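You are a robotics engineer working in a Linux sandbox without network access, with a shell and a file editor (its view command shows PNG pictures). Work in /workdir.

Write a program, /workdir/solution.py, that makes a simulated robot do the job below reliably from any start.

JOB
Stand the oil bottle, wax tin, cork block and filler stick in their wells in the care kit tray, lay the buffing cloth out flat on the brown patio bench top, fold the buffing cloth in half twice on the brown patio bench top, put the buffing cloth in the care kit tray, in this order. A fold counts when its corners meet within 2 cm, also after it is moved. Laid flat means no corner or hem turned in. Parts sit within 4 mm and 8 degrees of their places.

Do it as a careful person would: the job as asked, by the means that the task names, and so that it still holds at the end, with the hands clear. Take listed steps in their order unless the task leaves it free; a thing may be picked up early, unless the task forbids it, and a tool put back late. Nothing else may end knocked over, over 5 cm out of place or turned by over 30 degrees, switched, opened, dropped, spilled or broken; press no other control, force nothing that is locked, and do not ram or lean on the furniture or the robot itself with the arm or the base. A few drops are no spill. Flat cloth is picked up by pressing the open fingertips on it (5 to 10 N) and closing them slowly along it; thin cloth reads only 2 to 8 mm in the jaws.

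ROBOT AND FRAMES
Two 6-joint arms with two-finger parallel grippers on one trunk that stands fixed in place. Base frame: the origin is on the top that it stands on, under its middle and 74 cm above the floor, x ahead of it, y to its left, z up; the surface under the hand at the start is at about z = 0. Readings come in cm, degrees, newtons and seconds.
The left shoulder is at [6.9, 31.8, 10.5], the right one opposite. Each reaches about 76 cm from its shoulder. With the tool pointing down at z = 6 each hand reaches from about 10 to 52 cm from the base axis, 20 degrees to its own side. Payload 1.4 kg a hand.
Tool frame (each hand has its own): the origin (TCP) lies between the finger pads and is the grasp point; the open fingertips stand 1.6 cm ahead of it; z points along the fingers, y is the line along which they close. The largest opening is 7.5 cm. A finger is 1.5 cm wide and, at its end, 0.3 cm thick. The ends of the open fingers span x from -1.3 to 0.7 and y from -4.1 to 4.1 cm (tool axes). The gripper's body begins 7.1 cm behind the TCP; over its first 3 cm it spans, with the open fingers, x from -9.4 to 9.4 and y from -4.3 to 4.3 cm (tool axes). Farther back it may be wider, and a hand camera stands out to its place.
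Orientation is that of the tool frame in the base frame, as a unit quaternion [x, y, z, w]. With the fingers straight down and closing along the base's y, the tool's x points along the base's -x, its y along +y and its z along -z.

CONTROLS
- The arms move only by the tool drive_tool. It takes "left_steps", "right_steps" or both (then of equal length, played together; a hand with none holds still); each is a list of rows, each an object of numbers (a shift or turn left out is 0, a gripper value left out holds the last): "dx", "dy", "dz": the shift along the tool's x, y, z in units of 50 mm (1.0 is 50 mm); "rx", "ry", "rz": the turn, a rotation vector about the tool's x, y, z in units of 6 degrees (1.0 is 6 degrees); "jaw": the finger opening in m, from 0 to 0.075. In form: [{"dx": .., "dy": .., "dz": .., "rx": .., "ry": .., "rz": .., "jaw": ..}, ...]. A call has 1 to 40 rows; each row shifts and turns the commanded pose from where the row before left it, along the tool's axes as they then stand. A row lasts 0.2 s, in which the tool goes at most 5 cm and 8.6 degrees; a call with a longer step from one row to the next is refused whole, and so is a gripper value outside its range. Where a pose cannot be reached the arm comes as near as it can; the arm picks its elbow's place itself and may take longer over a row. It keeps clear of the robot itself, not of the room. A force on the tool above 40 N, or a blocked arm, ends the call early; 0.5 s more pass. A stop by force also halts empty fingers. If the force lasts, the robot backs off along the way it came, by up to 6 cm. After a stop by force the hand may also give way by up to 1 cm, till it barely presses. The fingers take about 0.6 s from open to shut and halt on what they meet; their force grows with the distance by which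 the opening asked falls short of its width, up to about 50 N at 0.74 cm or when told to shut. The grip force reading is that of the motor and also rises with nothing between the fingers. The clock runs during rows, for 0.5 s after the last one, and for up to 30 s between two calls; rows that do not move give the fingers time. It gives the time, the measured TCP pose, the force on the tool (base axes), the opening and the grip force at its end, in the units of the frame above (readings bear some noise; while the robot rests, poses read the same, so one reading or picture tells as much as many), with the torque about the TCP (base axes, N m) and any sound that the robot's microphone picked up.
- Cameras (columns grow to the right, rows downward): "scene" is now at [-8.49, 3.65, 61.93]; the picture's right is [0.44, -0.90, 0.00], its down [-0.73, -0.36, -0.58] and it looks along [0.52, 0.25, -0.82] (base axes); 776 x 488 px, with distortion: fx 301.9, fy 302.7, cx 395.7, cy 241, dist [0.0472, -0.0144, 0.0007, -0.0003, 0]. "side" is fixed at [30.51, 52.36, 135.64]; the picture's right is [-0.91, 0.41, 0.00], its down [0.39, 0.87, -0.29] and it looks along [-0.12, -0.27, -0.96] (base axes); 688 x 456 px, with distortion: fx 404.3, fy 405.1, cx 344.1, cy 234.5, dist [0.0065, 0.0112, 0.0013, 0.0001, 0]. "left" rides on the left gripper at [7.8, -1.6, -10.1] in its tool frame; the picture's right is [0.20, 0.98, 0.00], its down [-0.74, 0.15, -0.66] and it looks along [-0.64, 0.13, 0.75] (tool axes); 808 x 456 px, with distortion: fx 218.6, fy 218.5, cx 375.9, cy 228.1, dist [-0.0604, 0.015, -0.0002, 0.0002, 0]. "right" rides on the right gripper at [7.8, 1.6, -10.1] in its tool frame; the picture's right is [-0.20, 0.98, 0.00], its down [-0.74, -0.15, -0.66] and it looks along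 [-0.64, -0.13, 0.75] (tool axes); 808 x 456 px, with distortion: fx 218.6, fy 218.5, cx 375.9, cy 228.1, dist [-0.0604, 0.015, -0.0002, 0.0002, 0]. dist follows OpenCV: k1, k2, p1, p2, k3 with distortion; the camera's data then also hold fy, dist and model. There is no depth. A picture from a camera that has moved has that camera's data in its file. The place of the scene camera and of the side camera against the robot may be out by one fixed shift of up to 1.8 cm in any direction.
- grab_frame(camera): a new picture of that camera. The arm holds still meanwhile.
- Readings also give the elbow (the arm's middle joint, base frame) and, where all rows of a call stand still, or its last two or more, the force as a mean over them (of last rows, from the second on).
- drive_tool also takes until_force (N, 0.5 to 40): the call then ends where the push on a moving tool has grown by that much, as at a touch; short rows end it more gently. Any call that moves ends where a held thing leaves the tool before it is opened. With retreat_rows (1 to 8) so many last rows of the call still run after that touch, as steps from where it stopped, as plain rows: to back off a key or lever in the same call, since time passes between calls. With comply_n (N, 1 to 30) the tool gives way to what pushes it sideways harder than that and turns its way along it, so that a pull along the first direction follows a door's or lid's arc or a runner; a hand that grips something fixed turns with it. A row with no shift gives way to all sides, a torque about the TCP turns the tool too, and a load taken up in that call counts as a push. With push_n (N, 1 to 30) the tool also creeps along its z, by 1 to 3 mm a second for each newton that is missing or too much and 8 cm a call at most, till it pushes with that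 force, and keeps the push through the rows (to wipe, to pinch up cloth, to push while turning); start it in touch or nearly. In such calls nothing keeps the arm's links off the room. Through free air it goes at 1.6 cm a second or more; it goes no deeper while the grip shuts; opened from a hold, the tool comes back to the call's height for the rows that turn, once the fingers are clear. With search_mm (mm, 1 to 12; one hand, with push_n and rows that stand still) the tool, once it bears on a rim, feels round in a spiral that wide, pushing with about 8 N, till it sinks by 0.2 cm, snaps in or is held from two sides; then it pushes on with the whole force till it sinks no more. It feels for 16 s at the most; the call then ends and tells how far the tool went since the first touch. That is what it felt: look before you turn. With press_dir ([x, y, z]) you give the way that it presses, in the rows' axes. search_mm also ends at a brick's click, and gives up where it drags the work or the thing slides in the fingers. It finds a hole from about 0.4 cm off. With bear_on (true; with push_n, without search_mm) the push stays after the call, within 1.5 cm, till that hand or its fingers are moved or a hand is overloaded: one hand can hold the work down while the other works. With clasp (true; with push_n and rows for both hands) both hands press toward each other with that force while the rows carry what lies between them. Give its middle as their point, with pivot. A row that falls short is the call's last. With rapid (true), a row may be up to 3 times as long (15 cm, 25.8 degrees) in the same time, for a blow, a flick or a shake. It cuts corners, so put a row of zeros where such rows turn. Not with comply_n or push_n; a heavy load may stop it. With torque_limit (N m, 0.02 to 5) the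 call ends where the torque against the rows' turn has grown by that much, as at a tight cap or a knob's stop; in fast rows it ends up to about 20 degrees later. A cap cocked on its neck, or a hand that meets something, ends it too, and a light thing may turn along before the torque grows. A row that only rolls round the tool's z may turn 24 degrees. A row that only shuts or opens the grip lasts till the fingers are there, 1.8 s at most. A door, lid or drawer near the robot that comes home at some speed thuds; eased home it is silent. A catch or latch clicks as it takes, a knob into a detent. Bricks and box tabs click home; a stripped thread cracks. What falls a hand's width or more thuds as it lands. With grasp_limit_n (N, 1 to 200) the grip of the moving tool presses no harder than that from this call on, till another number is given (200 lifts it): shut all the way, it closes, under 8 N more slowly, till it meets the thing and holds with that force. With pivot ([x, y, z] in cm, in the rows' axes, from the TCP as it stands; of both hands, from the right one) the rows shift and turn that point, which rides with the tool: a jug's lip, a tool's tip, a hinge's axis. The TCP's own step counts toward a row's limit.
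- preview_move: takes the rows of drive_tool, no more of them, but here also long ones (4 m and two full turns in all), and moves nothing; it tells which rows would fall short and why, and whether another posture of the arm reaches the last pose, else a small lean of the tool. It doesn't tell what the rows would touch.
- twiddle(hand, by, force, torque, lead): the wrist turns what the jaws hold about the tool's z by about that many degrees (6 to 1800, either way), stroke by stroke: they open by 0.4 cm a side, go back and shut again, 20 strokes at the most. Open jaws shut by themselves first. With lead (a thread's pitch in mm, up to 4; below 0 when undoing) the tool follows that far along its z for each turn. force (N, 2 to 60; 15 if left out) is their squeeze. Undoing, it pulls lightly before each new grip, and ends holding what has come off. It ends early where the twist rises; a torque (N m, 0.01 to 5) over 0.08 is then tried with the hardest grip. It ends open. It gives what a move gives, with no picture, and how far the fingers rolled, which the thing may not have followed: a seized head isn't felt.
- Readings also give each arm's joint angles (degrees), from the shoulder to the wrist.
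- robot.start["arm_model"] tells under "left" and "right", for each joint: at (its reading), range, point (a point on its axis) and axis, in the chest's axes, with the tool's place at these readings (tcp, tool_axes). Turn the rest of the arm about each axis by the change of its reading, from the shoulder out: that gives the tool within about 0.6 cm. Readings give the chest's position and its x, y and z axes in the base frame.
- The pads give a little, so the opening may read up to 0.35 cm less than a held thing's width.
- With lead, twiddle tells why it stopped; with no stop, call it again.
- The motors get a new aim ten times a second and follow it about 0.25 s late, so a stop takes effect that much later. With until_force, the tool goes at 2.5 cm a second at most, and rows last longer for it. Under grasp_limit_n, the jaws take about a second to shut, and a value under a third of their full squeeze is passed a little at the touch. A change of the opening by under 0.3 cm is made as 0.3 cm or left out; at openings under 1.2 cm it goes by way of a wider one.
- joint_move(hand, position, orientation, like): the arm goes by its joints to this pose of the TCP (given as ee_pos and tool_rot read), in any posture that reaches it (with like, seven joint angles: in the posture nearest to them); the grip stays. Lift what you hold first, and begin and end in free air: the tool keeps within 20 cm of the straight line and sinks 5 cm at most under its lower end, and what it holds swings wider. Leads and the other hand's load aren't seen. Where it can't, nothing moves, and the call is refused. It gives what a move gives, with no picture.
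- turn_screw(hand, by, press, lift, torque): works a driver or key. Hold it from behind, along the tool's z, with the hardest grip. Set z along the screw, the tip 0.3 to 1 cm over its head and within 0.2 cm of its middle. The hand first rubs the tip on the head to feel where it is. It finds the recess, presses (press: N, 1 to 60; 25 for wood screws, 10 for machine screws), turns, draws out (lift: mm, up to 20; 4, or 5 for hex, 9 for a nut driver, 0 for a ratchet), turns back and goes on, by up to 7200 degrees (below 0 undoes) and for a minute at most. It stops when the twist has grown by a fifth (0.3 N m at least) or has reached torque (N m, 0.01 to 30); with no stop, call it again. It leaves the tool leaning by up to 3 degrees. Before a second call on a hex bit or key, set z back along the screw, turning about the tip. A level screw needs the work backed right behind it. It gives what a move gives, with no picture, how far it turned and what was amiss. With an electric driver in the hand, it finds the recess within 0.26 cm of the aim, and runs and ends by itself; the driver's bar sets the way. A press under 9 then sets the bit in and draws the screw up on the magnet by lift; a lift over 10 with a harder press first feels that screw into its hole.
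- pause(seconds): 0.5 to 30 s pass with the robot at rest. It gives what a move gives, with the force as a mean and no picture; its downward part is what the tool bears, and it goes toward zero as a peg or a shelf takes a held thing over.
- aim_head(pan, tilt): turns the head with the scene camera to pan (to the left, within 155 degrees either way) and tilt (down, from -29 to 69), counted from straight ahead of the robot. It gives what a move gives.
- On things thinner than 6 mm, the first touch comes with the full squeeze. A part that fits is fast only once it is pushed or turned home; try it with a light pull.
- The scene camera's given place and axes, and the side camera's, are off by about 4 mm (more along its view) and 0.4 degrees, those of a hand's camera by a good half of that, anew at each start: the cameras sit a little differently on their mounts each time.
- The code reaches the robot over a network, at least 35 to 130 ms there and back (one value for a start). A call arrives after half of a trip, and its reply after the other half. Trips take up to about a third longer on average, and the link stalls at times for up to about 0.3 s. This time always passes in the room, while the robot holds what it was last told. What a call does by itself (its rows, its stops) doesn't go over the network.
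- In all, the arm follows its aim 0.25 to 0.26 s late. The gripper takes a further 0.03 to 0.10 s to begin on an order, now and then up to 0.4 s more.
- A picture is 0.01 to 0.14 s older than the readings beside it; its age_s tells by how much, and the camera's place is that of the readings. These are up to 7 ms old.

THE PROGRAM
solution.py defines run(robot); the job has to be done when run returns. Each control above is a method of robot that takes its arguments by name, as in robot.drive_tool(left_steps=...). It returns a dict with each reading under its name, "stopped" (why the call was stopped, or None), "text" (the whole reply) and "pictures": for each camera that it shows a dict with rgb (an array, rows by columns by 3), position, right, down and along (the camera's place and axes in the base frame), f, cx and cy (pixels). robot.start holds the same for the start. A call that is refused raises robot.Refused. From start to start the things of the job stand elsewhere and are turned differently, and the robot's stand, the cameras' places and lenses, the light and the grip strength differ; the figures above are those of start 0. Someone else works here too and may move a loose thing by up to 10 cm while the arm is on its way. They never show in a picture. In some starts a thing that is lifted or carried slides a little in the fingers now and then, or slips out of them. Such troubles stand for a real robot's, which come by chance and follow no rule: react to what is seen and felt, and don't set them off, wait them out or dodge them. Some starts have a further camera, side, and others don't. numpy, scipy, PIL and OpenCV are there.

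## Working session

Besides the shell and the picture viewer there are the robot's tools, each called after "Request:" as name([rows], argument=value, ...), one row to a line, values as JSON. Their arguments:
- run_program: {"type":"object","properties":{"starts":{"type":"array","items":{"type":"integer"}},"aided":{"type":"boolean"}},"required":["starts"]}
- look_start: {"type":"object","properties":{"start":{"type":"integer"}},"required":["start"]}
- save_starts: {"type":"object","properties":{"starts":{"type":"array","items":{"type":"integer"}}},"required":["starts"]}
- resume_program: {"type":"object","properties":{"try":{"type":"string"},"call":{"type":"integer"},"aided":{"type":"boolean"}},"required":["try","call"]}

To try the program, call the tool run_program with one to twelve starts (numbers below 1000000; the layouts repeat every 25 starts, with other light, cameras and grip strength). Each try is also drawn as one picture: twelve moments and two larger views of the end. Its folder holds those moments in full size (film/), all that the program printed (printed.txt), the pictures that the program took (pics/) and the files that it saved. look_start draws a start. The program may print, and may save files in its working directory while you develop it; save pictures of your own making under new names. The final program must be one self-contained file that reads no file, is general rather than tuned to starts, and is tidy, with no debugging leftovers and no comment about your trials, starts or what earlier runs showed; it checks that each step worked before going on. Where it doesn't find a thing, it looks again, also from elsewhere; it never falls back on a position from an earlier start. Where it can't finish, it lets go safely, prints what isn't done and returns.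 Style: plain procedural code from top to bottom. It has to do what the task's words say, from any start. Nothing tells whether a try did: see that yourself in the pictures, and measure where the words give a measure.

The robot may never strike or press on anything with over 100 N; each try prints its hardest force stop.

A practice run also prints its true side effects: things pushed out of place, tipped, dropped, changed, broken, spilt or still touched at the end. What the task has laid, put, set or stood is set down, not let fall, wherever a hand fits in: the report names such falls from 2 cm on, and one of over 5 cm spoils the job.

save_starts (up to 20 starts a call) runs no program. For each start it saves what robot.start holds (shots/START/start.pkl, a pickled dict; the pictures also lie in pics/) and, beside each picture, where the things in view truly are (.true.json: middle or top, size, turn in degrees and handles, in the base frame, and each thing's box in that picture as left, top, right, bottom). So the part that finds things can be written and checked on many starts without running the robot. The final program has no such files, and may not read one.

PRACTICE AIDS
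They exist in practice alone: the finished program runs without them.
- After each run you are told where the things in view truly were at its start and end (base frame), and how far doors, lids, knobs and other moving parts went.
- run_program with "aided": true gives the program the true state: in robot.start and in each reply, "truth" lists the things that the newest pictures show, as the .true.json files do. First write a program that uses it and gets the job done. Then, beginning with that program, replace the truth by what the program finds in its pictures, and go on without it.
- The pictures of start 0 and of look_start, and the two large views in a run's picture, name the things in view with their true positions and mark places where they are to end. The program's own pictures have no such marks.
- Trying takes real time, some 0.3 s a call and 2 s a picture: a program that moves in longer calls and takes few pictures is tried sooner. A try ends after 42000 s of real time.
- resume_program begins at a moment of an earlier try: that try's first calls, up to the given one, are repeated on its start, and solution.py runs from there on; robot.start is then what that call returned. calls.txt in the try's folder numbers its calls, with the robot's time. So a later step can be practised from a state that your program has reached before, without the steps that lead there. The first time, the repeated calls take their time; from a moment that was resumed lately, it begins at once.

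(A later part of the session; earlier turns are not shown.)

```bash
cd /workdir; cat dev/src/40_motion.py dev/src/50_looking.py
```

```text
# --------------------------------------------------------------------------- moving


class Trouble(Exception):
    """A step didn't go as planned; its text says how."""


def read_pose(reading, hand):
    return np.array(reading[hand + "_ee_pos"], float), Rotation.from_quat(reading[hand + "_tool_rot"]).as_matrix()


def note(job, reading):
    """Keep the readings of a reply."""
    job.reading = reading
    for hand, side in zip(HANDS, (-1, 1)):
        j = reading[hand + "_joint angles"]
        job.q[hand] = np.array([side * j[0], j[1], j[3] - 90, j[4] - 90, -side * (j[5] - 90), -side * j[6]])


def tool(job, hand):
    return true_pose(job, hand, job.q[hand])


def width(job, hand):
    return job.reading[hand + "_width"]


def reachable(job, hand, pose):
    return joints_for(job, hand, pose) is not None


def row_between(a, b):
    shift, turn = a[1].T @ (b[0] - a[0]) / 5, rotvec(a[1].T @ b[1]) / 6
    return dict(zip(("dx", "dy", "dz", "rx", "ry", "rz"), np.r_[shift, turn].tolist()))


def steps_between(a, b, step, turn):
    return max(norm(b[0] - a[0]) / step, norm(rotvec(a[1].T @ b[1])) / turn)


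def drive(job, rows, **options):
    """Play rows; a call that ends early leaves the arms commanded to where they are."""
    note(job, job.robot.drive_tool(**{hand + "_steps": steps for hand, steps in rows.items()}, **options))
    if job.reading["stopped"]:
        job.command.update({hand: read_pose(job.reading, hand) for hand in rows})
        raise Trouble(job.reading["stopped"])


def send(job, commands, jaws=None, **options):
    """Play equally long lists of commanded poses, splitting the steps that are too long for a row.

    jaws gives a hand's opening, or a list of openings for its steps.
    """
    rows = {hand: [] for hand in commands}
    openings = {hand: np.atleast_1d(opening) for hand, opening in (jaws or {}).items()}
    for k, poses in enumerate(zip(*commands.values())):
        pieces = 1 + int(max(steps_between(job.command[hand], pose, 4.8, 8.3) for hand, pose in zip(commands, poses)))
        for hand, pose in zip(commands, poses):
            between = [blend(job.command[hand], pose, piece / pieces) for piece in range(pieces + 1)]
            rows[hand] += [row_between(a, b) for a, b in zip(between, between[1:])]
            job.command[hand] = pose
            if k < len(openings.get(hand, ())):
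                rows[hand][-pieces]["jaw"] = min(float(openings[hand][k]), 7.5) / 100
    for first in range(0, len(next(iter(rows.values()))), 40):
        drive(job, {hand: rows[hand][first:first + 40] for hand in rows}, **options)


def give(hand, q, force):
    """How far the soft joints give way when the fingertips bear down with a force."""
    tips = [tip_of(forward(hand, q + 0.1 * step))[2] for step in np.r_[np.zeros((1, 6)), np.eye(6)]]
    return np.degrees(force * np.degrees((np.array(tips[1:]) - tips[0]) / 0.1) / 100 / STIFFNESS)


def follow(job, paths, jaws=None, forces=None, **options):
    """Take the joints through equally long paths, each command leading by the joint's friction.

    forces tells for each step how hard the fingertips are to bear down.
    """
    commands = {}
    for hand, path in paths.items():
        previous, commanded = job.q[hand], inverse(hand, job.command[hand])
        lead = 0 if commanded is None else np.clip(commanded - previous, -FRICTION_LAG, FRICTION_LAG)
        commands[hand] = []
        for k, q in enumerate(path):
            aim = q - give(hand, q, forces[k]) if forces else q
            moves = np.abs(aim - previous) > 0.04
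            lead, previous = np.where(moves, np.sign(aim - previous) * FRICTION_LAG, lead), np.where(moves, aim, previous)
            commands[hand].append(forward(hand, aim + lead))
    send(job, commands, jaws, **options)


def learn_drift(job, hand, q, share=0.25):
    """After a free move to these joint angles, correct what the arm is believed to be commanded to."""
    wanted, reached = forward(hand, q), forward(hand, job.q[hand])
    miss = np.r_[reached[0] - wanted[0], rotvec(reached[1] @ wanted[1].T)]
    job.command[hand] = nudge(job.command[hand], miss * max(share, 0.8 * (norm(miss[:3]) > 0.6)))
    return norm(miss[:3])


def eased(length):
    """Shares of a way of so many full steps, with shorter steps at both ends."""
    speeds = np.r_[0.35, 0.7, np.ones(max(0, math.ceil(length - 1.8))), 0.6, 0.3] if length > 1 else np.ones(2)
    return np.cumsum(speeds) / speeds.sum()


def must_reach(job, hand, pose):
    q = joints_for(job, hand, pose, 0.5)
    if q is None:
        raise Trouble(f"the {hand} hand can't reach {pose[0].round(1)}")
    return q


def glide(job, routes, step=2.5, jaws=None):
    """Move the hands in straight lines through their routes' poses, in step with each other."""
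    routes = {hand: [tool(job, hand), *route] for hand, route in routes.items()}
    legs = np.max([[steps_between(a, b, step, 6) + 1e-6 for a, b in zip(route, route[1:])] for route in routes.values()], axis=0)
    marks = np.interp(eased(legs.sum()) * legs.sum(), np.r_[0, np.cumsum(legs)], np.arange(len(legs) + 1))
    places = [(min(int(mark), len(legs) - 1), mark) for mark in marks]
    follow(job, {hand: [must_reach(job, hand, blend(route[leg], route[leg + 1], mark - leg)) for leg, mark in places]
                 for hand, route in routes.items()}, jaws)


def joint_paths(job, routes, step=3.5):
    """Paths that turn each joint evenly from one pose of a route to the next, in step with each other."""
    stops = {hand: np.array([job.q[hand], *(must_reach(job, hand, pose) for pose in route)]) for hand, route in routes.items()}
    legs = 1e-6
    for hand, qs in stops.items():
        poses = [[forward(hand, q) for q in np.linspace(a, b, 5)] for a, b in zip(qs, qs[1:])]
        legs = np.maximum(legs, [4 * max(steps_between(a, b, step, 7) for a, b in zip(leg, leg[1:])) for leg in poses])
    marks = eased(legs.sum()) * legs.sum()
    return {hand: np.array([np.interp(marks, np.r_[0, np.cumsum(legs)], joint) for joint in qs.T]).T
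            for hand, qs in stops.items()}


def raised(job, hand, pose, height):
    """The pose lifted straight up till the fingertips are at least at that height."""
    tip = tip_of(pose)
    return pose if tip[2] >= height else nearest_pose(job, hand, at_height(tip, height), pose[1], joints_for(job, hand, pose))


def travel(job, goals, jaws=None):
    """Take the hands to their goals through free air, going as high as it takes to clear everything."""
    for height in (0, 8, 10.5, 13, 16, 20, 25, 30):
        routes = {hand: [raised(job, hand, pose, height * share) for pose, share in (
            (tool(job, hand), 0.5), (tool(job, hand), 1), (goal, 1), (goal, 0.5), (goal, 0))] for hand, goal in goals.items()}
        paths = joint_paths(job, routes)
        for hand, path in paths.items():
            opening = max(width(job, hand), (jaws or {}).get(hand, 0))
            poses = [true_pose(job, hand, q) for q in path]
            room = min(0.9 if len(job.load[hand]) else 2.5, clearance(job, hand, [tool(job, hand), goals[hand]], opening) - 0.2)
            if clearance(job, hand, poses, opening) < room or min(tip_of(pose)[2] for pose in poses) < min(
                    tip_of(tool(job, hand))[2], tip_of(goals[hand])[2], 6) - 0.3 or (
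                    height < 8 and min(tip_of(tool(job, hand))[2], tip_of(goals[hand])[2]) < 6):
                break
        else:
            follow(job, paths, jaws)
            for hand, path in paths.items():
                if learn_drift(job, hand, path[-1]) > 3.5:
                    raise Trouble(f"the {hand} hand didn't get to its place")
            return
    raise Trouble("there is no free way for the hand")


def carry(job, routes, axes=None, step=2.5):
    """Move the fingertips in straight lines through points, the tools keeping as near as they can to these axes."""
    poses = {hand: [] for hand in routes}
    for hand, route in routes.items():
        start, q = tool(job, hand), job.q[hand]
        points = np.array([tip_of(start), *route], float)
        for along in np.arange(1, 3 * len(route) + 1) / 3:
            tip = np.array([np.interp(along, np.arange(len(points)), values) for values in points.T])
            wanted = blend(start, (start[0], axes[hand]), min(1.0, along / min(2, len(route))))[1] if axes else start[1]
            poses[hand].append(nearest_pose(job, hand, tip, wanted, q))
            q = must_reach(job, hand, poses[hand][-1])
    follow(job, joint_paths(job, poses, step))


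def set_jaws(job, openings, **options):
    """Open or shut the fingers of still hands through these lists of openings."""
    drive(job, {hand: [{"jaw": min(opening, 7.5) / 100} for opening in steps] for hand, steps in openings.items()}, **options)


def bearing(hand, point):
    return heading(point[:2] - ARM_BASE[hand][:2])


def within_reach(job, hand, pose, margin=4.0):
    """The pose, with the tool tipped outward by as little as it takes for the arm to get there."""
    axis = -rot_z(bearing(hand, pose[0]))[:, 1]
    for tip in np.arange(0, 100, 1.5):
        tipped = pose[0], rot(axis * tip) @ pose[1]
        if joints_for(job, hand, tipped, margin) is not None:
            return tipped
    raise Trouble(f"the {hand} hand can't reach {pose[0].round(1)}")


def nearest_pose(job, hand, tip, axes, q=None):
    """The pose with the fingertips at a point whose axes come as near to these as the arm allows."""
    if joints_for(job, hand, tip_pose(tip, axes), 7) is not None:
        return tip_pose(tip, axes)
    low, high = JOINT_LOW + 7, JOINT_HIGH - 7
    q = np.array([bearing(hand, tip), 20, -10, -60, 0, 0]) if q is None else np.clip(q, low + 0.1, high - 0.1)

    def misfit(q):
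        pose = true_pose(job, hand, q)
        out = (pose[0] - pose[1] @ TOOL_OFFSET - ARM_BASE[hand])[:2] @ direction(q[0])
        return np.r_[(tip_of(pose) - tip) * 60, rotvec(pose[1] @ axes.T), 30 * max(0, 5 - out)]

    pose = true_pose(job, hand, least_squares(misfit, q, bounds=(low, high), max_nfev=40, ftol=1e-4).x)
    if norm(tip_of(pose) - tip) > 0.5:
        raise Trouble(f"the {hand} hand can't reach {np.round(tip, 1)}")
    return pose


def easy_pose(job, hand, point, roll=0.0, pitch=0.0):
    """The tool at a point, tipped outward by that pitch or as much more as it takes to get there."""
    point = np.asarray(point, float)
    return within_reach(job, hand, (point, rot_z(bearing(hand, point)) @ rot_y(-pitch) @ rot_z(roll) @ DOWN))


def rest_pose(job, hand, angle=None):
    """Raised and turned outward, clear of the work and of the scene camera's view of it."""
    angle = (55 if hand == "left" else -70) if angle is None else angle
    return easy_pose(job, hand, at_height(ARM_BASE[hand][:2] + 30 * direction(angle), 24), pitch=30)


def park(job, hands=HANDS):
    away = {hand: rest_pose(job, hand) for hand in hands if norm(rest_pose(job, hand)[0] - tool(job, hand)[0]) > 3}
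    if away:
        travel(job, away)
# --------------------------------------------------------------------------- looking and calibrating


def look(job, camera):
    """A new picture, with its camera's pose corrected by the calibration."""
    view = make_view(job.robot.grab_frame(camera=camera)["pictures"][camera])
    if camera in HANDS:
        q = inverse(camera, compose(view.given, invert(job.mount[camera])))
        view.q = job.q[camera] = job.q[camera] if q is None else q
        view.pose = camera_pose(job, camera, view.q)
        hide_hand(view, job.mount[camera], width(job, camera))
    else:
        view.pose = view.given[0] + job.scene_error[:3], view.given[1] @ rot(job.scene_error[3:])
    return view


def look_towards(job, point):
    """A picture of the scene camera with the head turned to a point."""
    offset = at_height(point, 0) - job.head
    aim = np.array([heading(offset), min(65.0, math.degrees(math.atan2(-offset[2], norm(offset[:2]))))])
    if norm(aim - job.reading["head pan, tilt"]) > 4:
        note(job, job.robot.aim_head(pan=float(aim[0]), tilt=float(aim[1])))
    return look(job, "scene")


def calibrate_scene(job, view):
    """Correct the scene camera's pose by a view of it that has been fitted to the tray."""
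    job.scene_error = np.r_[view.pose[0] - view.given[0], rotvec(view.given[1].T @ view.pose[1])]


def calibrate_arm(job, hand, match=None):
    """Fit the arm's errors to all its camera's sightings of the tray, this match being the newest."""
    if match:
        keep = slice(None, None, 1 + len(match.points) // 70)
        lens = SimpleNamespace(focal=match.view.focal, centre=match.view.centre, dist=match.view.dist)
        job.sightings[hand].append((lens, match.view.q, place_points(job.tray, match.points[keep]),
                                    match.pixels[keep], match.across[keep]))
    home = np.array([0.0, 26.0, -16.0, -10.0, 0.0, 0.0])

    def misfit(errors):
        drift = true_pose(job, hand, home, errors)[0] - forward(hand, home)[0]
        return np.concatenate([errors / ERROR_SPREAD, drift / job.drift_spread] + [
            ((project(lens, points, camera_pose(job, hand, q, errors)) - pixels) * across).sum(1) / 1.2
            for lens, q, points, pixels, across in job.sightings[hand]])

    job.errors[hand] = least_squares(misfit, job.errors[hand], loss="soft_l1", f_scale=2, max_nfev=12).x
    return true_pose(job, hand, home)[0] - forward(hand, home)[0]


def sight_tray(job, hand):
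    """Take a picture with a hand's camera and, if it shows the tray well, learn from it."""
    view = look(job, hand)
    expected = view.pose
    if not job.sightings[hand]:
        aim_at_rack(view, job.tray, 45, range(-9, 10, 3))
    match = fit_to_tray(view, job.tray)
    if match and len(match.points) > 150:
        calibrate_arm(job, hand, match)
    else:
        view.pose, match = expected, None
    return view, match


def calibrate(job):
    """Find the tray, and learn from views of it how far the arms' and cameras' readings are out."""
    for point in ((38, 8), (35, -25), (30, 40), (38, 8)):
        view = look_towards(job, point)
        job.tray = spot_tray(view)
        if job.tray:
            break
    else:
        raise Trouble("the tray isn't in sight")
    for hand in HANDS:
        for offset, pitch, side, roll in CALIBRATION_VIEWS[hand]:
            point = job.tray[0] + offset
            pose = point, rot_z(bearing(hand, point)) @ rot_y(-pitch) @ rot_x(side) @ rot_z(roll) @ DOWN
            if reachable(job, hand, pose):
                travel(job, {hand: pose})
                note(job, job.robot.pause(seconds=0.5))
                sight_tray(job, hand)
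        park(job, [hand])
        if len(job.sightings[hand]) < 3:
            raise Trouble(f"the {hand} hand's camera doesn't find the tray")
        if hand == "left":
            shift = at_height(calibrate_arm(job, hand), 0)
            job.tray, job.drift_spread = (job.tray[0] - shift, job.tray[1]), 0.25
            job.sightings[hand] = [(lens, q, points - shift, *rest) for lens, q, points, *rest in job.sightings[hand]]
            job.errors[hand][6:9] -= shift
            view.pose = view.pose[0] - shift, view.pose[1]
            fit_to_tray(view, job.tray, (0.4, 0.5), (4, 3, 2))
            calibrate_scene(job, view)


def begin(robot):
    """The job's state, as the start gives it."""
    start = robot.start
    job = SimpleNamespace(
        robot=robot, q={}, command={hand: read_pose(start, hand) for hand in HANDS}, tray=None, places={},
        head=np.array(start["pictures"]["scene"]["position"], float), scene_error=np.zeros(6), drift_spread=3.0,
        errors={hand: np.zeros(15) for hand in HANDS}, sightings={hand: [] for hand in HANDS},
        load=dict.fromkeys(HANDS, np.zeros((0, 3))),
        mount={hand: compose(invert(read_pose(start, hand)), given_pose(start["pictures"][hand])) for hand in HANDS})
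    note(job, start)
    return job


def rise_clear(job):
    """Take both hands straight up, then to their rests."""
    routes = {}
    for hand in HANDS:
        position, axes = tool(job, hand)
        routes[hand] = [within_reach(job, hand, (position + rise * UP, axes)) for rise in (2, 5, 8, 12)]
    glide(job, routes)
    follow(job, joint_paths(job, {hand: [rest_pose(job, hand)] for hand in HANDS}))
```

```bash
cd /workdir; cat dev/src/60_part_sight.py dev/src/62_parts.py
```

```text
# --------------------------------------------------------------------------- seeing the parts


def band_normals(part, band, normals):
    """The normals of one band of a part's profile, for the normals of its outline."""
    (share, z, _), (next_share, next_z, _) = part.profile[band:band + 2]
    out, up = unit((next_z - z, (share - next_share) * part.size[-1]))
    return np.c_[normals * out, np.full(len(normals), up)]


def part_surface(part):
    """Points on a part's coloured bands, with their normals, bands and colours."""
    ring, normals = outline(part.size, spacing=1.0)
    patches = []
    for band, ((share, z, colour), (next_share, next_z, _)) in enumerate(zip(part.profile, part.profile[1:])):
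        for t in (0.2, 0.5, 0.8) * (colour is not None):
            points = np.c_[ring * (share + t * (next_share - share)), np.full(len(ring), z + t * (next_z - z))]
            patches.append((points, band_normals(part, band, normals), np.full(len(ring), band), [colour] * len(ring)))
    return [np.concatenate(column) for column in zip(*patches)]


def part_edges(part, eye):
    """Points and tangents of the edges of a part that show to an eye in its own frame."""
    ring, normals = outline(part.size, spacing=0.3)
    points, tangents, below = [], [], np.tile(-UP, (len(ring), 1))
    for band, ((share, z, _), (next_share, next_z, _)) in enumerate(zip(part.profile, part.profile[1:])):
        level, above = np.c_[ring * share, np.full(len(ring), z)], band_normals(part, band, normals)
        sight = (eye - level) / norm(eye)
        shows = np.maximum((sight * below).sum(1), (sight * above).sum(1)) > 0.15
        points.append(level[shows])
        tangents.append(np.c_[-normals[:, 1], normals[:, 0], np.zeros(len(ring))][shows])
        below = above
        if next_share != share:
            continue
        if len(part.size) == 2:
            sides = [signs * part.size for signs in np.array([(1, 1), (1, -1), (-1, 1), (-1, -1)])
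                     if np.any(signs * eye[:2] > np.add(part.size, 1))]
        else:
            angle = math.degrees(math.acos(min(1.0, share * part.size[0] / norm(eye[:2]))))
            sides = [share * part.size[0] * direction(heading(eye) + way * angle) for way in (1, -1) if angle > 40]
        for side in sides:
            points.append(np.array([at_height(side, height) for height in np.arange(z + 0.3, next_z - 0.2, 0.3)]))
            tangents.append(np.tile(UP, (len(points[-1]), 1)))
    return np.concatenate(points), np.concatenate(tangents)


def log_colours(view, sigma):
    """Brightness, red over green and green over blue, as logarithms."""
    r, g, b = cv2.split(np.log(smooth(view, sigma) + 10))
    return cv2.merge([(r + 2 * g + b) / 4, r - g, g - b])


def bench_colours(job, view):
    """The picture's colours against those of the bare bench in it."""
    image = log_colours(view, 0.7)
    ground = grid_points((16, 54), (-45, 38), 1.5).reshape(-1, 3)
    pixels = project(view, ground[~inside(np.add(TRAY_HALF, 3), (0, 0), place_points(invert(job.tray), ground))])
    colours = sample(image, pixels[visible(view, pixels)])
    return image - np.median(colours, axis=0)


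def ground_level(job, points):
    """The height of what lies under points: the bench, the tray's floor, its rack or its walls."""
    local = place_points(invert(job.tray), points)
    return np.select([inside(BAY_HALF, BAY_CENTRE, local), inside(RACK_HALF, RACK_CENTRE, local), inside(TRAY_HALF, (0, 0), local)],
                     [TRAY_FLOOR, RACK_TOP, TRAY_HEIGHT], 0.0)


def in_sight(job, view, points):
    """Which points show in a picture, hidden neither by the hand nor by the tray."""
    eye, level = view.pose[0], ground_level(job, points)
    at_rim = eye + (points - eye) * ((TRAY_HEIGHT - eye[2]) / np.minimum(points[..., 2:] - eye[2], -1e-3))
    clear = (points[..., 2] > TRAY_HEIGHT) | ((ground_level(job, at_rim) == level) & ((points[..., 2] > level) | (level < 1)))
    return visible(view, project(view, points)) & clear


def likeness(job, view, image, part, origins, axes, stride):
    """How much more the picture looks like the part than like the bench (-1 to 1), with the part at each origin."""
    points, normals, bands, colours = (column[::stride] for column in part_surface(part))
    points, normals = points @ axes.T + origins[:, None], normals @ axes.T
    sight = view.pose[0] - points
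    shows = ((sight * normals).sum(-1) > 0.25 * np.linalg.norm(sight, axis=-1)) & in_sight(job, view, points)
    shade = 1 - np.maximum(normals[:, 2:], 0)
    spread = (0.14, 0.06, 0.08) + shade * (0.14, 0.02, 0.02) + np.abs(colours) * (0, 0.15, 0.25)
    seen = sample(image, project(view, points))
    match = np.exp(-0.5 * (((seen - colours - shade * SHADE) / spread) ** 2).sum(-1))
    match -= np.exp(-0.5 * ((seen / (0.14, 0.05, 0.06)) ** 2).sum(-1))
    return np.mean([(match * shows)[:, bands == band].sum(1) / (shows[:, bands == band].sum(1) + 0.5)
                    for band in set(bands)], axis=0)


def fit_part(job, view, part, pose, frame, spread):
    """Move a part's pose till its edges match the picture; gives it with the share of edges that agree.

    spread tells how far it may be shifted along and turned about each axis of the frame.
    """
    image, local, spread = smooth(view, 0.7), compose(invert(frame), pose), np.array(spread)

    def moved(change):
        return compose(frame, compose((change[:3], rot(change[3:])), local))

    points, tangents = part_edges(part, place_points(invert(pose), view.pose[0]))
    along = project(view, place_points(pose, points + 0.02 * tangents)) - project(view, place_points(pose, points))
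    across = 1.5 * along[:, ::-1] * (1, -1) / np.linalg.norm(along, axis=1)[:, None]
    tries = np.random.default_rng(0).normal(0, 1.2, (1500, 6)) * np.linspace(0, 1, 1500)[:, None] ** 0.2
    world = np.array([place_points(moved(change * spread), points) for change in tries])
    pixels = project(view, world)
    steps = np.linalg.norm(sample(image, pixels + across) - sample(image, pixels - across), axis=-1)
    scores = (np.tanh(steps / 25) * in_sight(job, view, world)).mean(1) - 0.004 * (tries ** 2).sum(1)
    fits = []
    for change in tries[np.argsort(-scores)[:4]] * spread:
        for reach in (4, 3, 2):
            pose = moved(change)
            points, tangents = part_edges(part, place_points(invert(pose), view.pose[0]))
            world, tangents = place_points(pose, points), tangents @ pose[1].T
            shows = in_sight(job, view, world)
            found, pixels, across = find_edges(view, image, world, tangents, np.cross(tangents, view.pose[0] - world), shows, reach)

            def misfit(x):
                off = ((project(view, place_points(moved(x), points[found])) - pixels) * across).sum(1)
                return np.r_[off / np.hypot(1, 2 * off / reach), 2 * x / spread]

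            fit = least_squares(misfit, change, max_nfev=8)
            change = fit.x
        fits.append((moved(change), np.count_nonzero(np.abs(fit.fun[:-6]) < 0.6) / max(30, shows.sum())))
    return max(fits, key=lambda fit: fit[1])


def hide_part(view, part, pose):
    """Mark the pixels that a part covers."""
    ring = outline(np.add(part.size, 0.2))[0]
    pixels = project(view, place_points(pose, [at_height(point, z) for point in ring for z in (0, part.height)]))
    view.hidden = cv2.fillConvexPoly(view.hidden.astype(np.uint8), cv2.convexHull(pixels.astype(np.int32)), 1) > 0


def lying_pose(part, middle, yaw):
    """The pose of a round part that lies over this point of the ground, its top towards a heading."""
    axes = rot_z(yaw) @ rot_y(90)
    return middle + part.size[0] * UP - axes[:, 2] * part.height / 2, axes


def spot_part(job, view, part, lying=False):
    """The pose of a part anywhere in a picture, standing or lying, or None."""
    image, guesses = bench_colours(job, view), []
    ground = grid_points((8, 66), (-56, 56), 0.6).reshape(-1, 3)
    ground[:, 2] = ground_level(job, ground)
    ground = ground[ground[:, 2] < TRAY_HEIGHT]
    for other in PARTS:
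        if other is not part and other.name in job.places and is_seated(job, other):
            ground = ground[np.linalg.norm(ground - job.places[other.name][0], axis=1) > 3.5]
    for yaw in range(0, 360, 15) if lying else range(0, 180, 12 if len(part.size) == 2 else 180):
        offset, axes = lying_pose(part, np.zeros(3), yaw) if lying else (0, rot_z(yaw))
        near = ground[np.argsort(-likeness(job, view, image, part, ground + offset, axes, 7))[:60]] + offset
        near = (near[:, None] + grid_points((-0.2, 0.2), (-0.2, 0.2), 0.2).reshape(-1, 3)).reshape(-1, 3)
        scores = likeness(job, view, image, part, near, axes, 1)
        guesses += [(scores[k], (near[k], axes)) for k in np.argsort(-scores)[:200]]
    guesses.sort(key=lambda guess: -guess[0])
    fits = []
    while guesses and len(fits) < 3:
        score, pose = guesses[0]
        middle = place_points(pose, UP * part.height / 2)
        pose, agreement = fit_part(job, view, part, pose, (middle, np.eye(3)), (0.25, 0.25, 0.05, 0.3, 0.3, 5))
        fits.append((score + agreement, pose))
        guesses = [guess for guess in guesses if norm(guess[1][0] - pose[0]) > 2]
    score, pose = max(fits, key=lambda fit: fit[0])
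    job.last = score
    return pose if score > 1.0 else None
# --------------------------------------------------------------------------- planning how to move a part


def seat_pose(job, part):
    return compose(job.tray, (at_height(part.seat, TRAY_FLOOR), np.eye(3)))


def is_seated(job, part):
    place = job.places[part.name]
    return norm(place[0] - seat_pose(job, part)[0]) < 0.6 and place[1][2, 2] > math.cos(math.radians(7))


def above(pose, height):
    return pose[0] + height * UP, pose[1]


def backed_off(pose, distance):
    return pose[0] - distance * pose[1][:, 2], pose[1]


def grip_pose(part, place, spin, pitch):
    """The tool's pose with the middle of the pads on a part's axis; spin and pitch are in the part's own frame."""
    axes = attitude(spin, pitch)
    pad, lowest = axes @ (-0.3, 0, max(0.7, 2.05 - part.size[-1])), (finger_corners(1, 0) @ axes.T)[:, 2].min()
    return compose(place, (np.array([-pad[0], -pad[1], part.grip - lowest]), axes))


def way_out(part, pitch):
    """How far the open hand has to back off from a grip to be clear of the part."""
    cosine, sine = np.abs(direction(pitch))
    return (part.height - part.grip) * cosine + part.size[0] * sine + 2.0


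def best_grip(job, hand, part, place, side, pitch, slack):
    """The cost and spin of the roomiest grip on a part at a place, of those that the arm can take and lift.

    side tells across which of a block's sides the jaws close, slack how much wider than the part they open.
    """
    askew = (0, 12, -12) if slack > RELEASE_SLACK else (0,)
    spins = [(spin, 0) for spin in range(0, 360, 12)] if len(part.size) == 1 else [
        (90 * side + turn + off, abs(off) / 2) for turn in (0, 180) for off in askew]
    opening, options = min(7.5, 2 * part.size[-1 - side] + slack), []
    for spin, cost in spins:
        pose = grip_pose(part, place, spin, pitch)
        poses = [pose, above(pose, 4.5), *(backed_off(pose, share * way_out(part, pitch)) for share in (0.5, 1))]
        lowest = min(place_points(pose, finger_corners(way, opening))[:, 2].min() for way in (1, -1))
        if lowest > ground_level(job, pose[0]) % TRAY_HEIGHT - 0.25 and all(joints_for(job, hand, pose, 5) is not None for pose in poses):
            room = clearance(job, hand, poses, opening)
            if room > 0.05:
                tilt, roll = math.degrees(math.acos(min(1.0, -pose[1][2, 2]))), joints_for(job, hand, pose)[5]
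                options.append((cost + 4 / min(room + 0.6, 3) + (roll / 70) ** 2 + (tilt / 23) ** 2, spin))
    return min(options, default=(math.inf, None))


def plan_move(job, part, place, goals):
    """The easiest way for one hand to take a part from its place to one of these poses, or None."""
    plans = []
    pitches = range(-20, 45, 4) if place[1][2, 2] > 0.7 else [way * pitch for way in (1, -1) for pitch in range(42, 133, 6)]
    for hand, side, pitch in itertools.product(HANDS, range(len(part.size)), pitches):
        cost, spin = best_grip(job, hand, part, place, side, pitch, min(GRIP_SLACK, 2 * part.size[-1]))
        for goal in goals if spin is not None else ():
            goal_cost, goal_spin = best_grip(job, hand, part, goal, side, pitch, RELEASE_SLACK)
            if goal_spin is not None:
                plans.append(SimpleNamespace(
                    cost=cost + goal_cost + side, hand=hand, span=2 * part.size[-1 - side], place=place, spin=spin, pitch=pitch,
                    goal=goal, goal_axes=grip_pose(part, goal, goal_spin, pitch)[1], way_out=way_out(part, pitch)))
    return min(plans, key=lambda plan: plan.cost, default=None)


def free_spots(job):
    """Points of the bench with much room round them, near enough for both arms."""
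    spots = grid_points((24, 38), (-21, 0), 3).reshape(-1, 3)
    room = np.min([distance_to(thing, spots) for thing in obstacles(job)], axis=0)
    return spots[np.argsort(np.linalg.norm(spots - ARM_BASE["left"], axis=1) - 4 * np.minimum(room, 9))[:2]]


def plan_part(job, part, place):
    """The next move for a part: into its well if that is easy, else to a handier place on the bench."""
    direct = plan_move(job, part, place, [seat_pose(job, part)]) if place[1][2, 2] > 0.7 else None
    if direct and direct.cost < 11.5:
        return direct
    spots = free_spots(job)
    return (plan_move(job, part, place, [(spot, rot_z(bearing("left", spot))) for spot in spots]) or direct
            or plan_move(job, part, place, [lying_pose(part, spots[0], yaw) for yaw in (30, 210)]))
```

```bash
cd /workdir; cat dev/src/64_stand.py
```

```text
# --------------------------------------------------------------------------- standing the parts in their wells


def come_to(job, hand, pose, step=1.5):
    """Go straight to a pose nearby, let the arm settle and learn how far it falls short."""
    glide(job, {hand: [pose]}, step)
    note(job, job.robot.pause(seconds=0.5))
    learn_drift(job, hand, must_reach(job, hand, pose), 0.5)


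def refit(job, view, part, place, shift, tilt, turn):
    """A part's pose and its agreement with a picture, searched about a place on the ground."""
    middle = place_points(place, UP * part.height / 2)
    return fit_part(job, view, part, place, (middle, np.eye(3)), (shift, shift, 0.1 + shift / 6, tilt, tilt, turn))


def pick(job, part, plan):
    """Look at the part from just above it, grip it and lift it; gives its pose in the tool's frame."""
    hand, opening = plan.hand, min(7.5, plan.span + min(GRIP_SLACK, 2 * part.size[-1]))
    hover = backed_off(grip_pose(part, plan.place, plan.spin, plan.pitch), plan.way_out)
    travel(job, {hand: backed_off(hover, 1)}, {hand: opening})
    come_to(job, hand, hover)
    view = look(job, hand)
    place, agreement = max((refit(job, view, part, plan.place, shift, 0.5, 3) for shift in (0.3, 0.7)), key=lambda fit: fit[1])
    job.trace("hover", round(agreement, 2), place[0] - plan.place[0])
    if agreement < 0.45:
        raise Trouble(f"the {part.name} isn't where it was")
    pose = grip_pose(part, place, plan.spin, plan.pitch)
    come_to(job, hand, backed_off(pose, 2.0))
    come_to(job, hand, pose)
    set_jaws(job, {hand: [plan.span + 0.6, plan.span + 0.6, 0]}, grasp_limit_n=GRIP_FORCE)
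    if abs(width(job, hand) - plan.span) > 0.7:
        raise Trouble(f"the fingers missed the {part.name}")
    squared = compose(place, (np.zeros(3), rot_z(wrap(plan.spin, 90) * (len(part.size) == 2))))
    grip = compose(invert(tool(job, hand)), refit(job, look(job, hand), part, squared, 0.2, 0.7, 3)[0])
    del job.places[part.name]
    job.load[hand] = place_points(grip, part_surface(part)[0])
    glide(job, {hand: [above(tool(job, hand), 4.5)]}, 1.5)
    return grip


def see_held(job, view, hand, part, grip):
    """The pose of a held part in the tool's frame: near to what it was, unless it has clearly slid or swung."""
    frame = tool(job, hand)
    pads = backed_off(frame, -0.5)
    fits = [(*fit_part(job, view, part, compose(frame, grip), pads, spread), doubt) for spread, doubt in (
        ((0.06, 0.05, 0.06, 0.3, 0.3, 0.3), 0), ((0.4, 0.05, 0.4, 0.3, 2, 0.3), 0.18), ((0.15, 0.05, 0.15, 0.3, 12, 0.3), 0.18))]
    pose, agreement, _ = max(fits, key=lambda fit: fit[1] - fit[2])
    job.trace("held", np.array([fit[1] for fit in fits]), place_points(invert(frame), pose[0]) - grip[0], rotvec(frame[1].T @ pose[1] @ grip[1].T))
    if agreement < 0.35:
        raise Trouble(f"the {part.name} doesn't show between the fingers")
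    hide_part(view, part, pose)
    return compose(invert(frame), pose)


def see_seat(job, view, part):
    """Where a part's seat is by a hand's picture, in that arm's own reckoning."""
    for other in PARTS:
        if other.name in job.places:
            hide_part(view, other, job.places[other.name])
    believed = view.pose
    match = fit_to_tray(view, job.tray, (0.5, 0.7))
    fitted, view.pose = view.pose, believed
    if not match:
        raise Trouble("the tray isn't where it was")
    return compose(believed, compose(invert(fitted), seat_pose(job, part)))


def release(job, plan):
    """Open the fingers a little and back off from the part that they held."""
    hand, pose = plan.hand, tool(job, plan.hand)
    set_jaws(job, {hand: [plan.span + RELEASE_SLACK] * 3})
    job.load[hand] = np.zeros((0, 3))
    glide(job, {hand: [backed_off(pose, plan.way_out)]}, 1.0)


def tool_over(part, goal, grip, axes):
    """The tool's pose that puts a part, held with this grip, at a goal, with the tool as near to these axes as can be."""
    turn = heading(goal[1].T @ axes[:, 1]) - heading(grip[1][1])
    turn = turn if len(part.size) == 1 else 180 * round(turn / 180)
    return compose((goal[0], goal[1] @ rot_z(turn)), invert(grip))


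def set_down(job, part, plan, grip):
    """Put a held part down on the bench."""
    hand = plan.hand
    travel(job, {hand: above(tool_over(part, plan.goal, grip, plan.goal_axes), 4.5)})
    pose = tool_over(part, plan.goal, see_held(job, look(job, hand), hand, part, grip), plan.goal_axes)
    come_to(job, hand, above(pose, 1.5))
    glide(job, {hand: [above(pose, -0.6)]}, 0.8)
    release(job, plan)
    job.places[part.name] = plan.goal


def lower(job, hand, pose):
    """Go down to a pose, circling a little if something bears the hand; tells whether it got there."""
    glide(job, {hand: [above(pose, -0.3)]}, 0.6)
    for radius in (0.2, 0.4, None):
        job.trace("down", tool(job, hand)[0] - pose[0])
        if (tool(job, hand)[0] - pose[0])[2] < 0.3 or not radius:
            return (tool(job, hand)[0] - pose[0])[2] < 0.45
        ring = [at_height(radius * direction(angle), -0.4) for angle in range(0, 360, 45)] + [-0.4 * UP]
        follow(job, {hand: [must_reach(job, hand, (pose[0] + offset, pose[1])) for offset in ring]})


def insert(job, part, plan, grip):
    """Bring a held part over its well, line the two up by the hand's camera and lower it in."""
    hand, lip = plan.hand, RACK_TOP - TRAY_FLOOR
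    travel(job, {hand: above(tool_over(part, plan.goal, grip, plan.goal_axes), 4.2)})
    for _ in range(4):
        for height in (lip + 1.3, lip + 0.6, lip + 0.4, None):
            view = look(job, hand)
            grip = see_held(job, view, hand, part, grip)
            seat = see_seat(job, view, part)
            pose = tool_over(part, seat, grip, plan.goal_axes)
            off = place_points(invert(seat), compose(tool(job, hand), grip)[0])
            job.trace("off", off, rotvec(seat[1].T @ tool(job, hand)[1] @ grip[1]))
            if height is None or (norm(off[:2]) < 0.16 and off[2] < lip + 1.0):
                break
            come_to(job, hand, above(pose, height))
        if lower(job, hand, above(pose, lip - 0.9)) and lower(job, hand, pose):
            release(job, plan)
            job.places[part.name] = seat_pose(job, part)
            return
        come_to(job, hand, above(pose, lip + 2.0))
    raise Trouble(f"the {part.name} doesn't go into its well")


def follow_tray(job, view):
    """Keep track of the tray, should it have been moved."""
    for part in PARTS:
        if part.name in job.places:
            hide_part(view, part, job.places[part.name])
    seen_from = view.pose
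    match = fit_to_tray(view, job.tray, (0.5, 0.5), (6, 4, 3, 2))
    view.pose = seen_from
    tray = tray_in_view(match, job.tray) if match else spot_tray(view)
    view.hidden[:] = False
    if not tray:
        raise Trouble("the tray isn't in sight")
    job.trace("tray", tray[0] - job.tray[0])
    for part in PARTS:
        if part.name in job.places and is_seated(job, part):
            job.places[part.name] = compose(tray, compose(invert(job.tray), job.places[part.name]))
    job.tray = tray


def find_part(job, view, part):
    """A part's pose in a picture: where it was last known if it still is there, else anywhere; or None."""
    if part.name in job.places:
        place, agreement = refit(job, view, part, job.places[part.name], 0.15, 0.5, 2)
        score = likeness(job, view, bench_colours(job, view), part, place[0][None], place[1], 1)[0]
        job.trace("known", part.name, round(agreement, 2), round(score, 2))
        if agreement + score > 1.0:
            return place
    return spot_part(job, view, part) or (spot_part(job, view, part, lying=True) if len(part.size) == 1 else None)


def survey(job, needed):
    """Look where the tray and the parts are now; if the needed one doesn't show, look from elsewhere."""
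    park(job)
    view = look_towards(job, (42, 10))
    follow_tray(job, view)
    places = {part.name: find_part(job, view, part) for part in PARTS}
    for target in ((35, -25), (35, 35)):
        places[needed.name] = places[needed.name] or find_part(job, look_towards(job, target), needed)
    job.places = {name: place for name, place in places.items() if place}
    if needed.name not in job.places:
        raise Trouble(f"the {needed.name} isn't in sight")


def let_go_safely(job, plan):
    """After a mishap, put down what the hand still holds on a free spot, and get the hand clear."""
    hand = plan.hand
    if len(job.load[hand]) and width(job, hand) > 1:
        carry(job, {hand: [tip_of(tool(job, hand)) + 4 * UP]})
        spot = free_spots(job)[0]
        turn = rot_z(bearing(hand, spot) - bearing(hand, tool(job, hand)[0]))
        load = job.load[hand] @ (turn @ tool(job, hand)[1]).T
        pose = spot - at_height(load.mean(0), load[:, 2].min() - 0.4), turn @ tool(job, hand)[1]
        travel(job, {hand: above(pose, 4.5)})
        glide(job, {hand: [above(pose, -0.5)]}, 0.8)
    job.load[hand] = np.zeros((0, 3))
    set_jaws(job, {hand: [max(width(job, hand), min(7.5, plan.span + RELEASE_SLACK))] * 3})
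    carry(job, {hand: [tip_of(backed_off(tool(job, hand), plan.way_out))]}, step=1.5)


def stand_in_well(job, part):
    for _ in range(8):
        survey(job, part)
        if is_seated(job, part):
            return
        place = job.places.pop(part.name)
        plan = plan_part(job, part, place)
        job.places[part.name] = place
        if not plan:
            raise Trouble(f"the {part.name} is out of reach")
        direct = norm(plan.goal[0] - seat_pose(job, part)[0]) < 1
        job.trace("plan", part.name, direct, plan.hand, round(plan.cost, 1), plan.pitch, plan.spin, plan.span, place[0], place[1][:, 2])
        try:
            (insert if direct else set_down)(job, part, plan, pick(job, part, plan))
        except Trouble as trouble:
            job.trace("TROUBLE", trouble)
            let_go_safely(job, plan)
    raise Trouble(f"the {part.name} doesn't get into its well")
```

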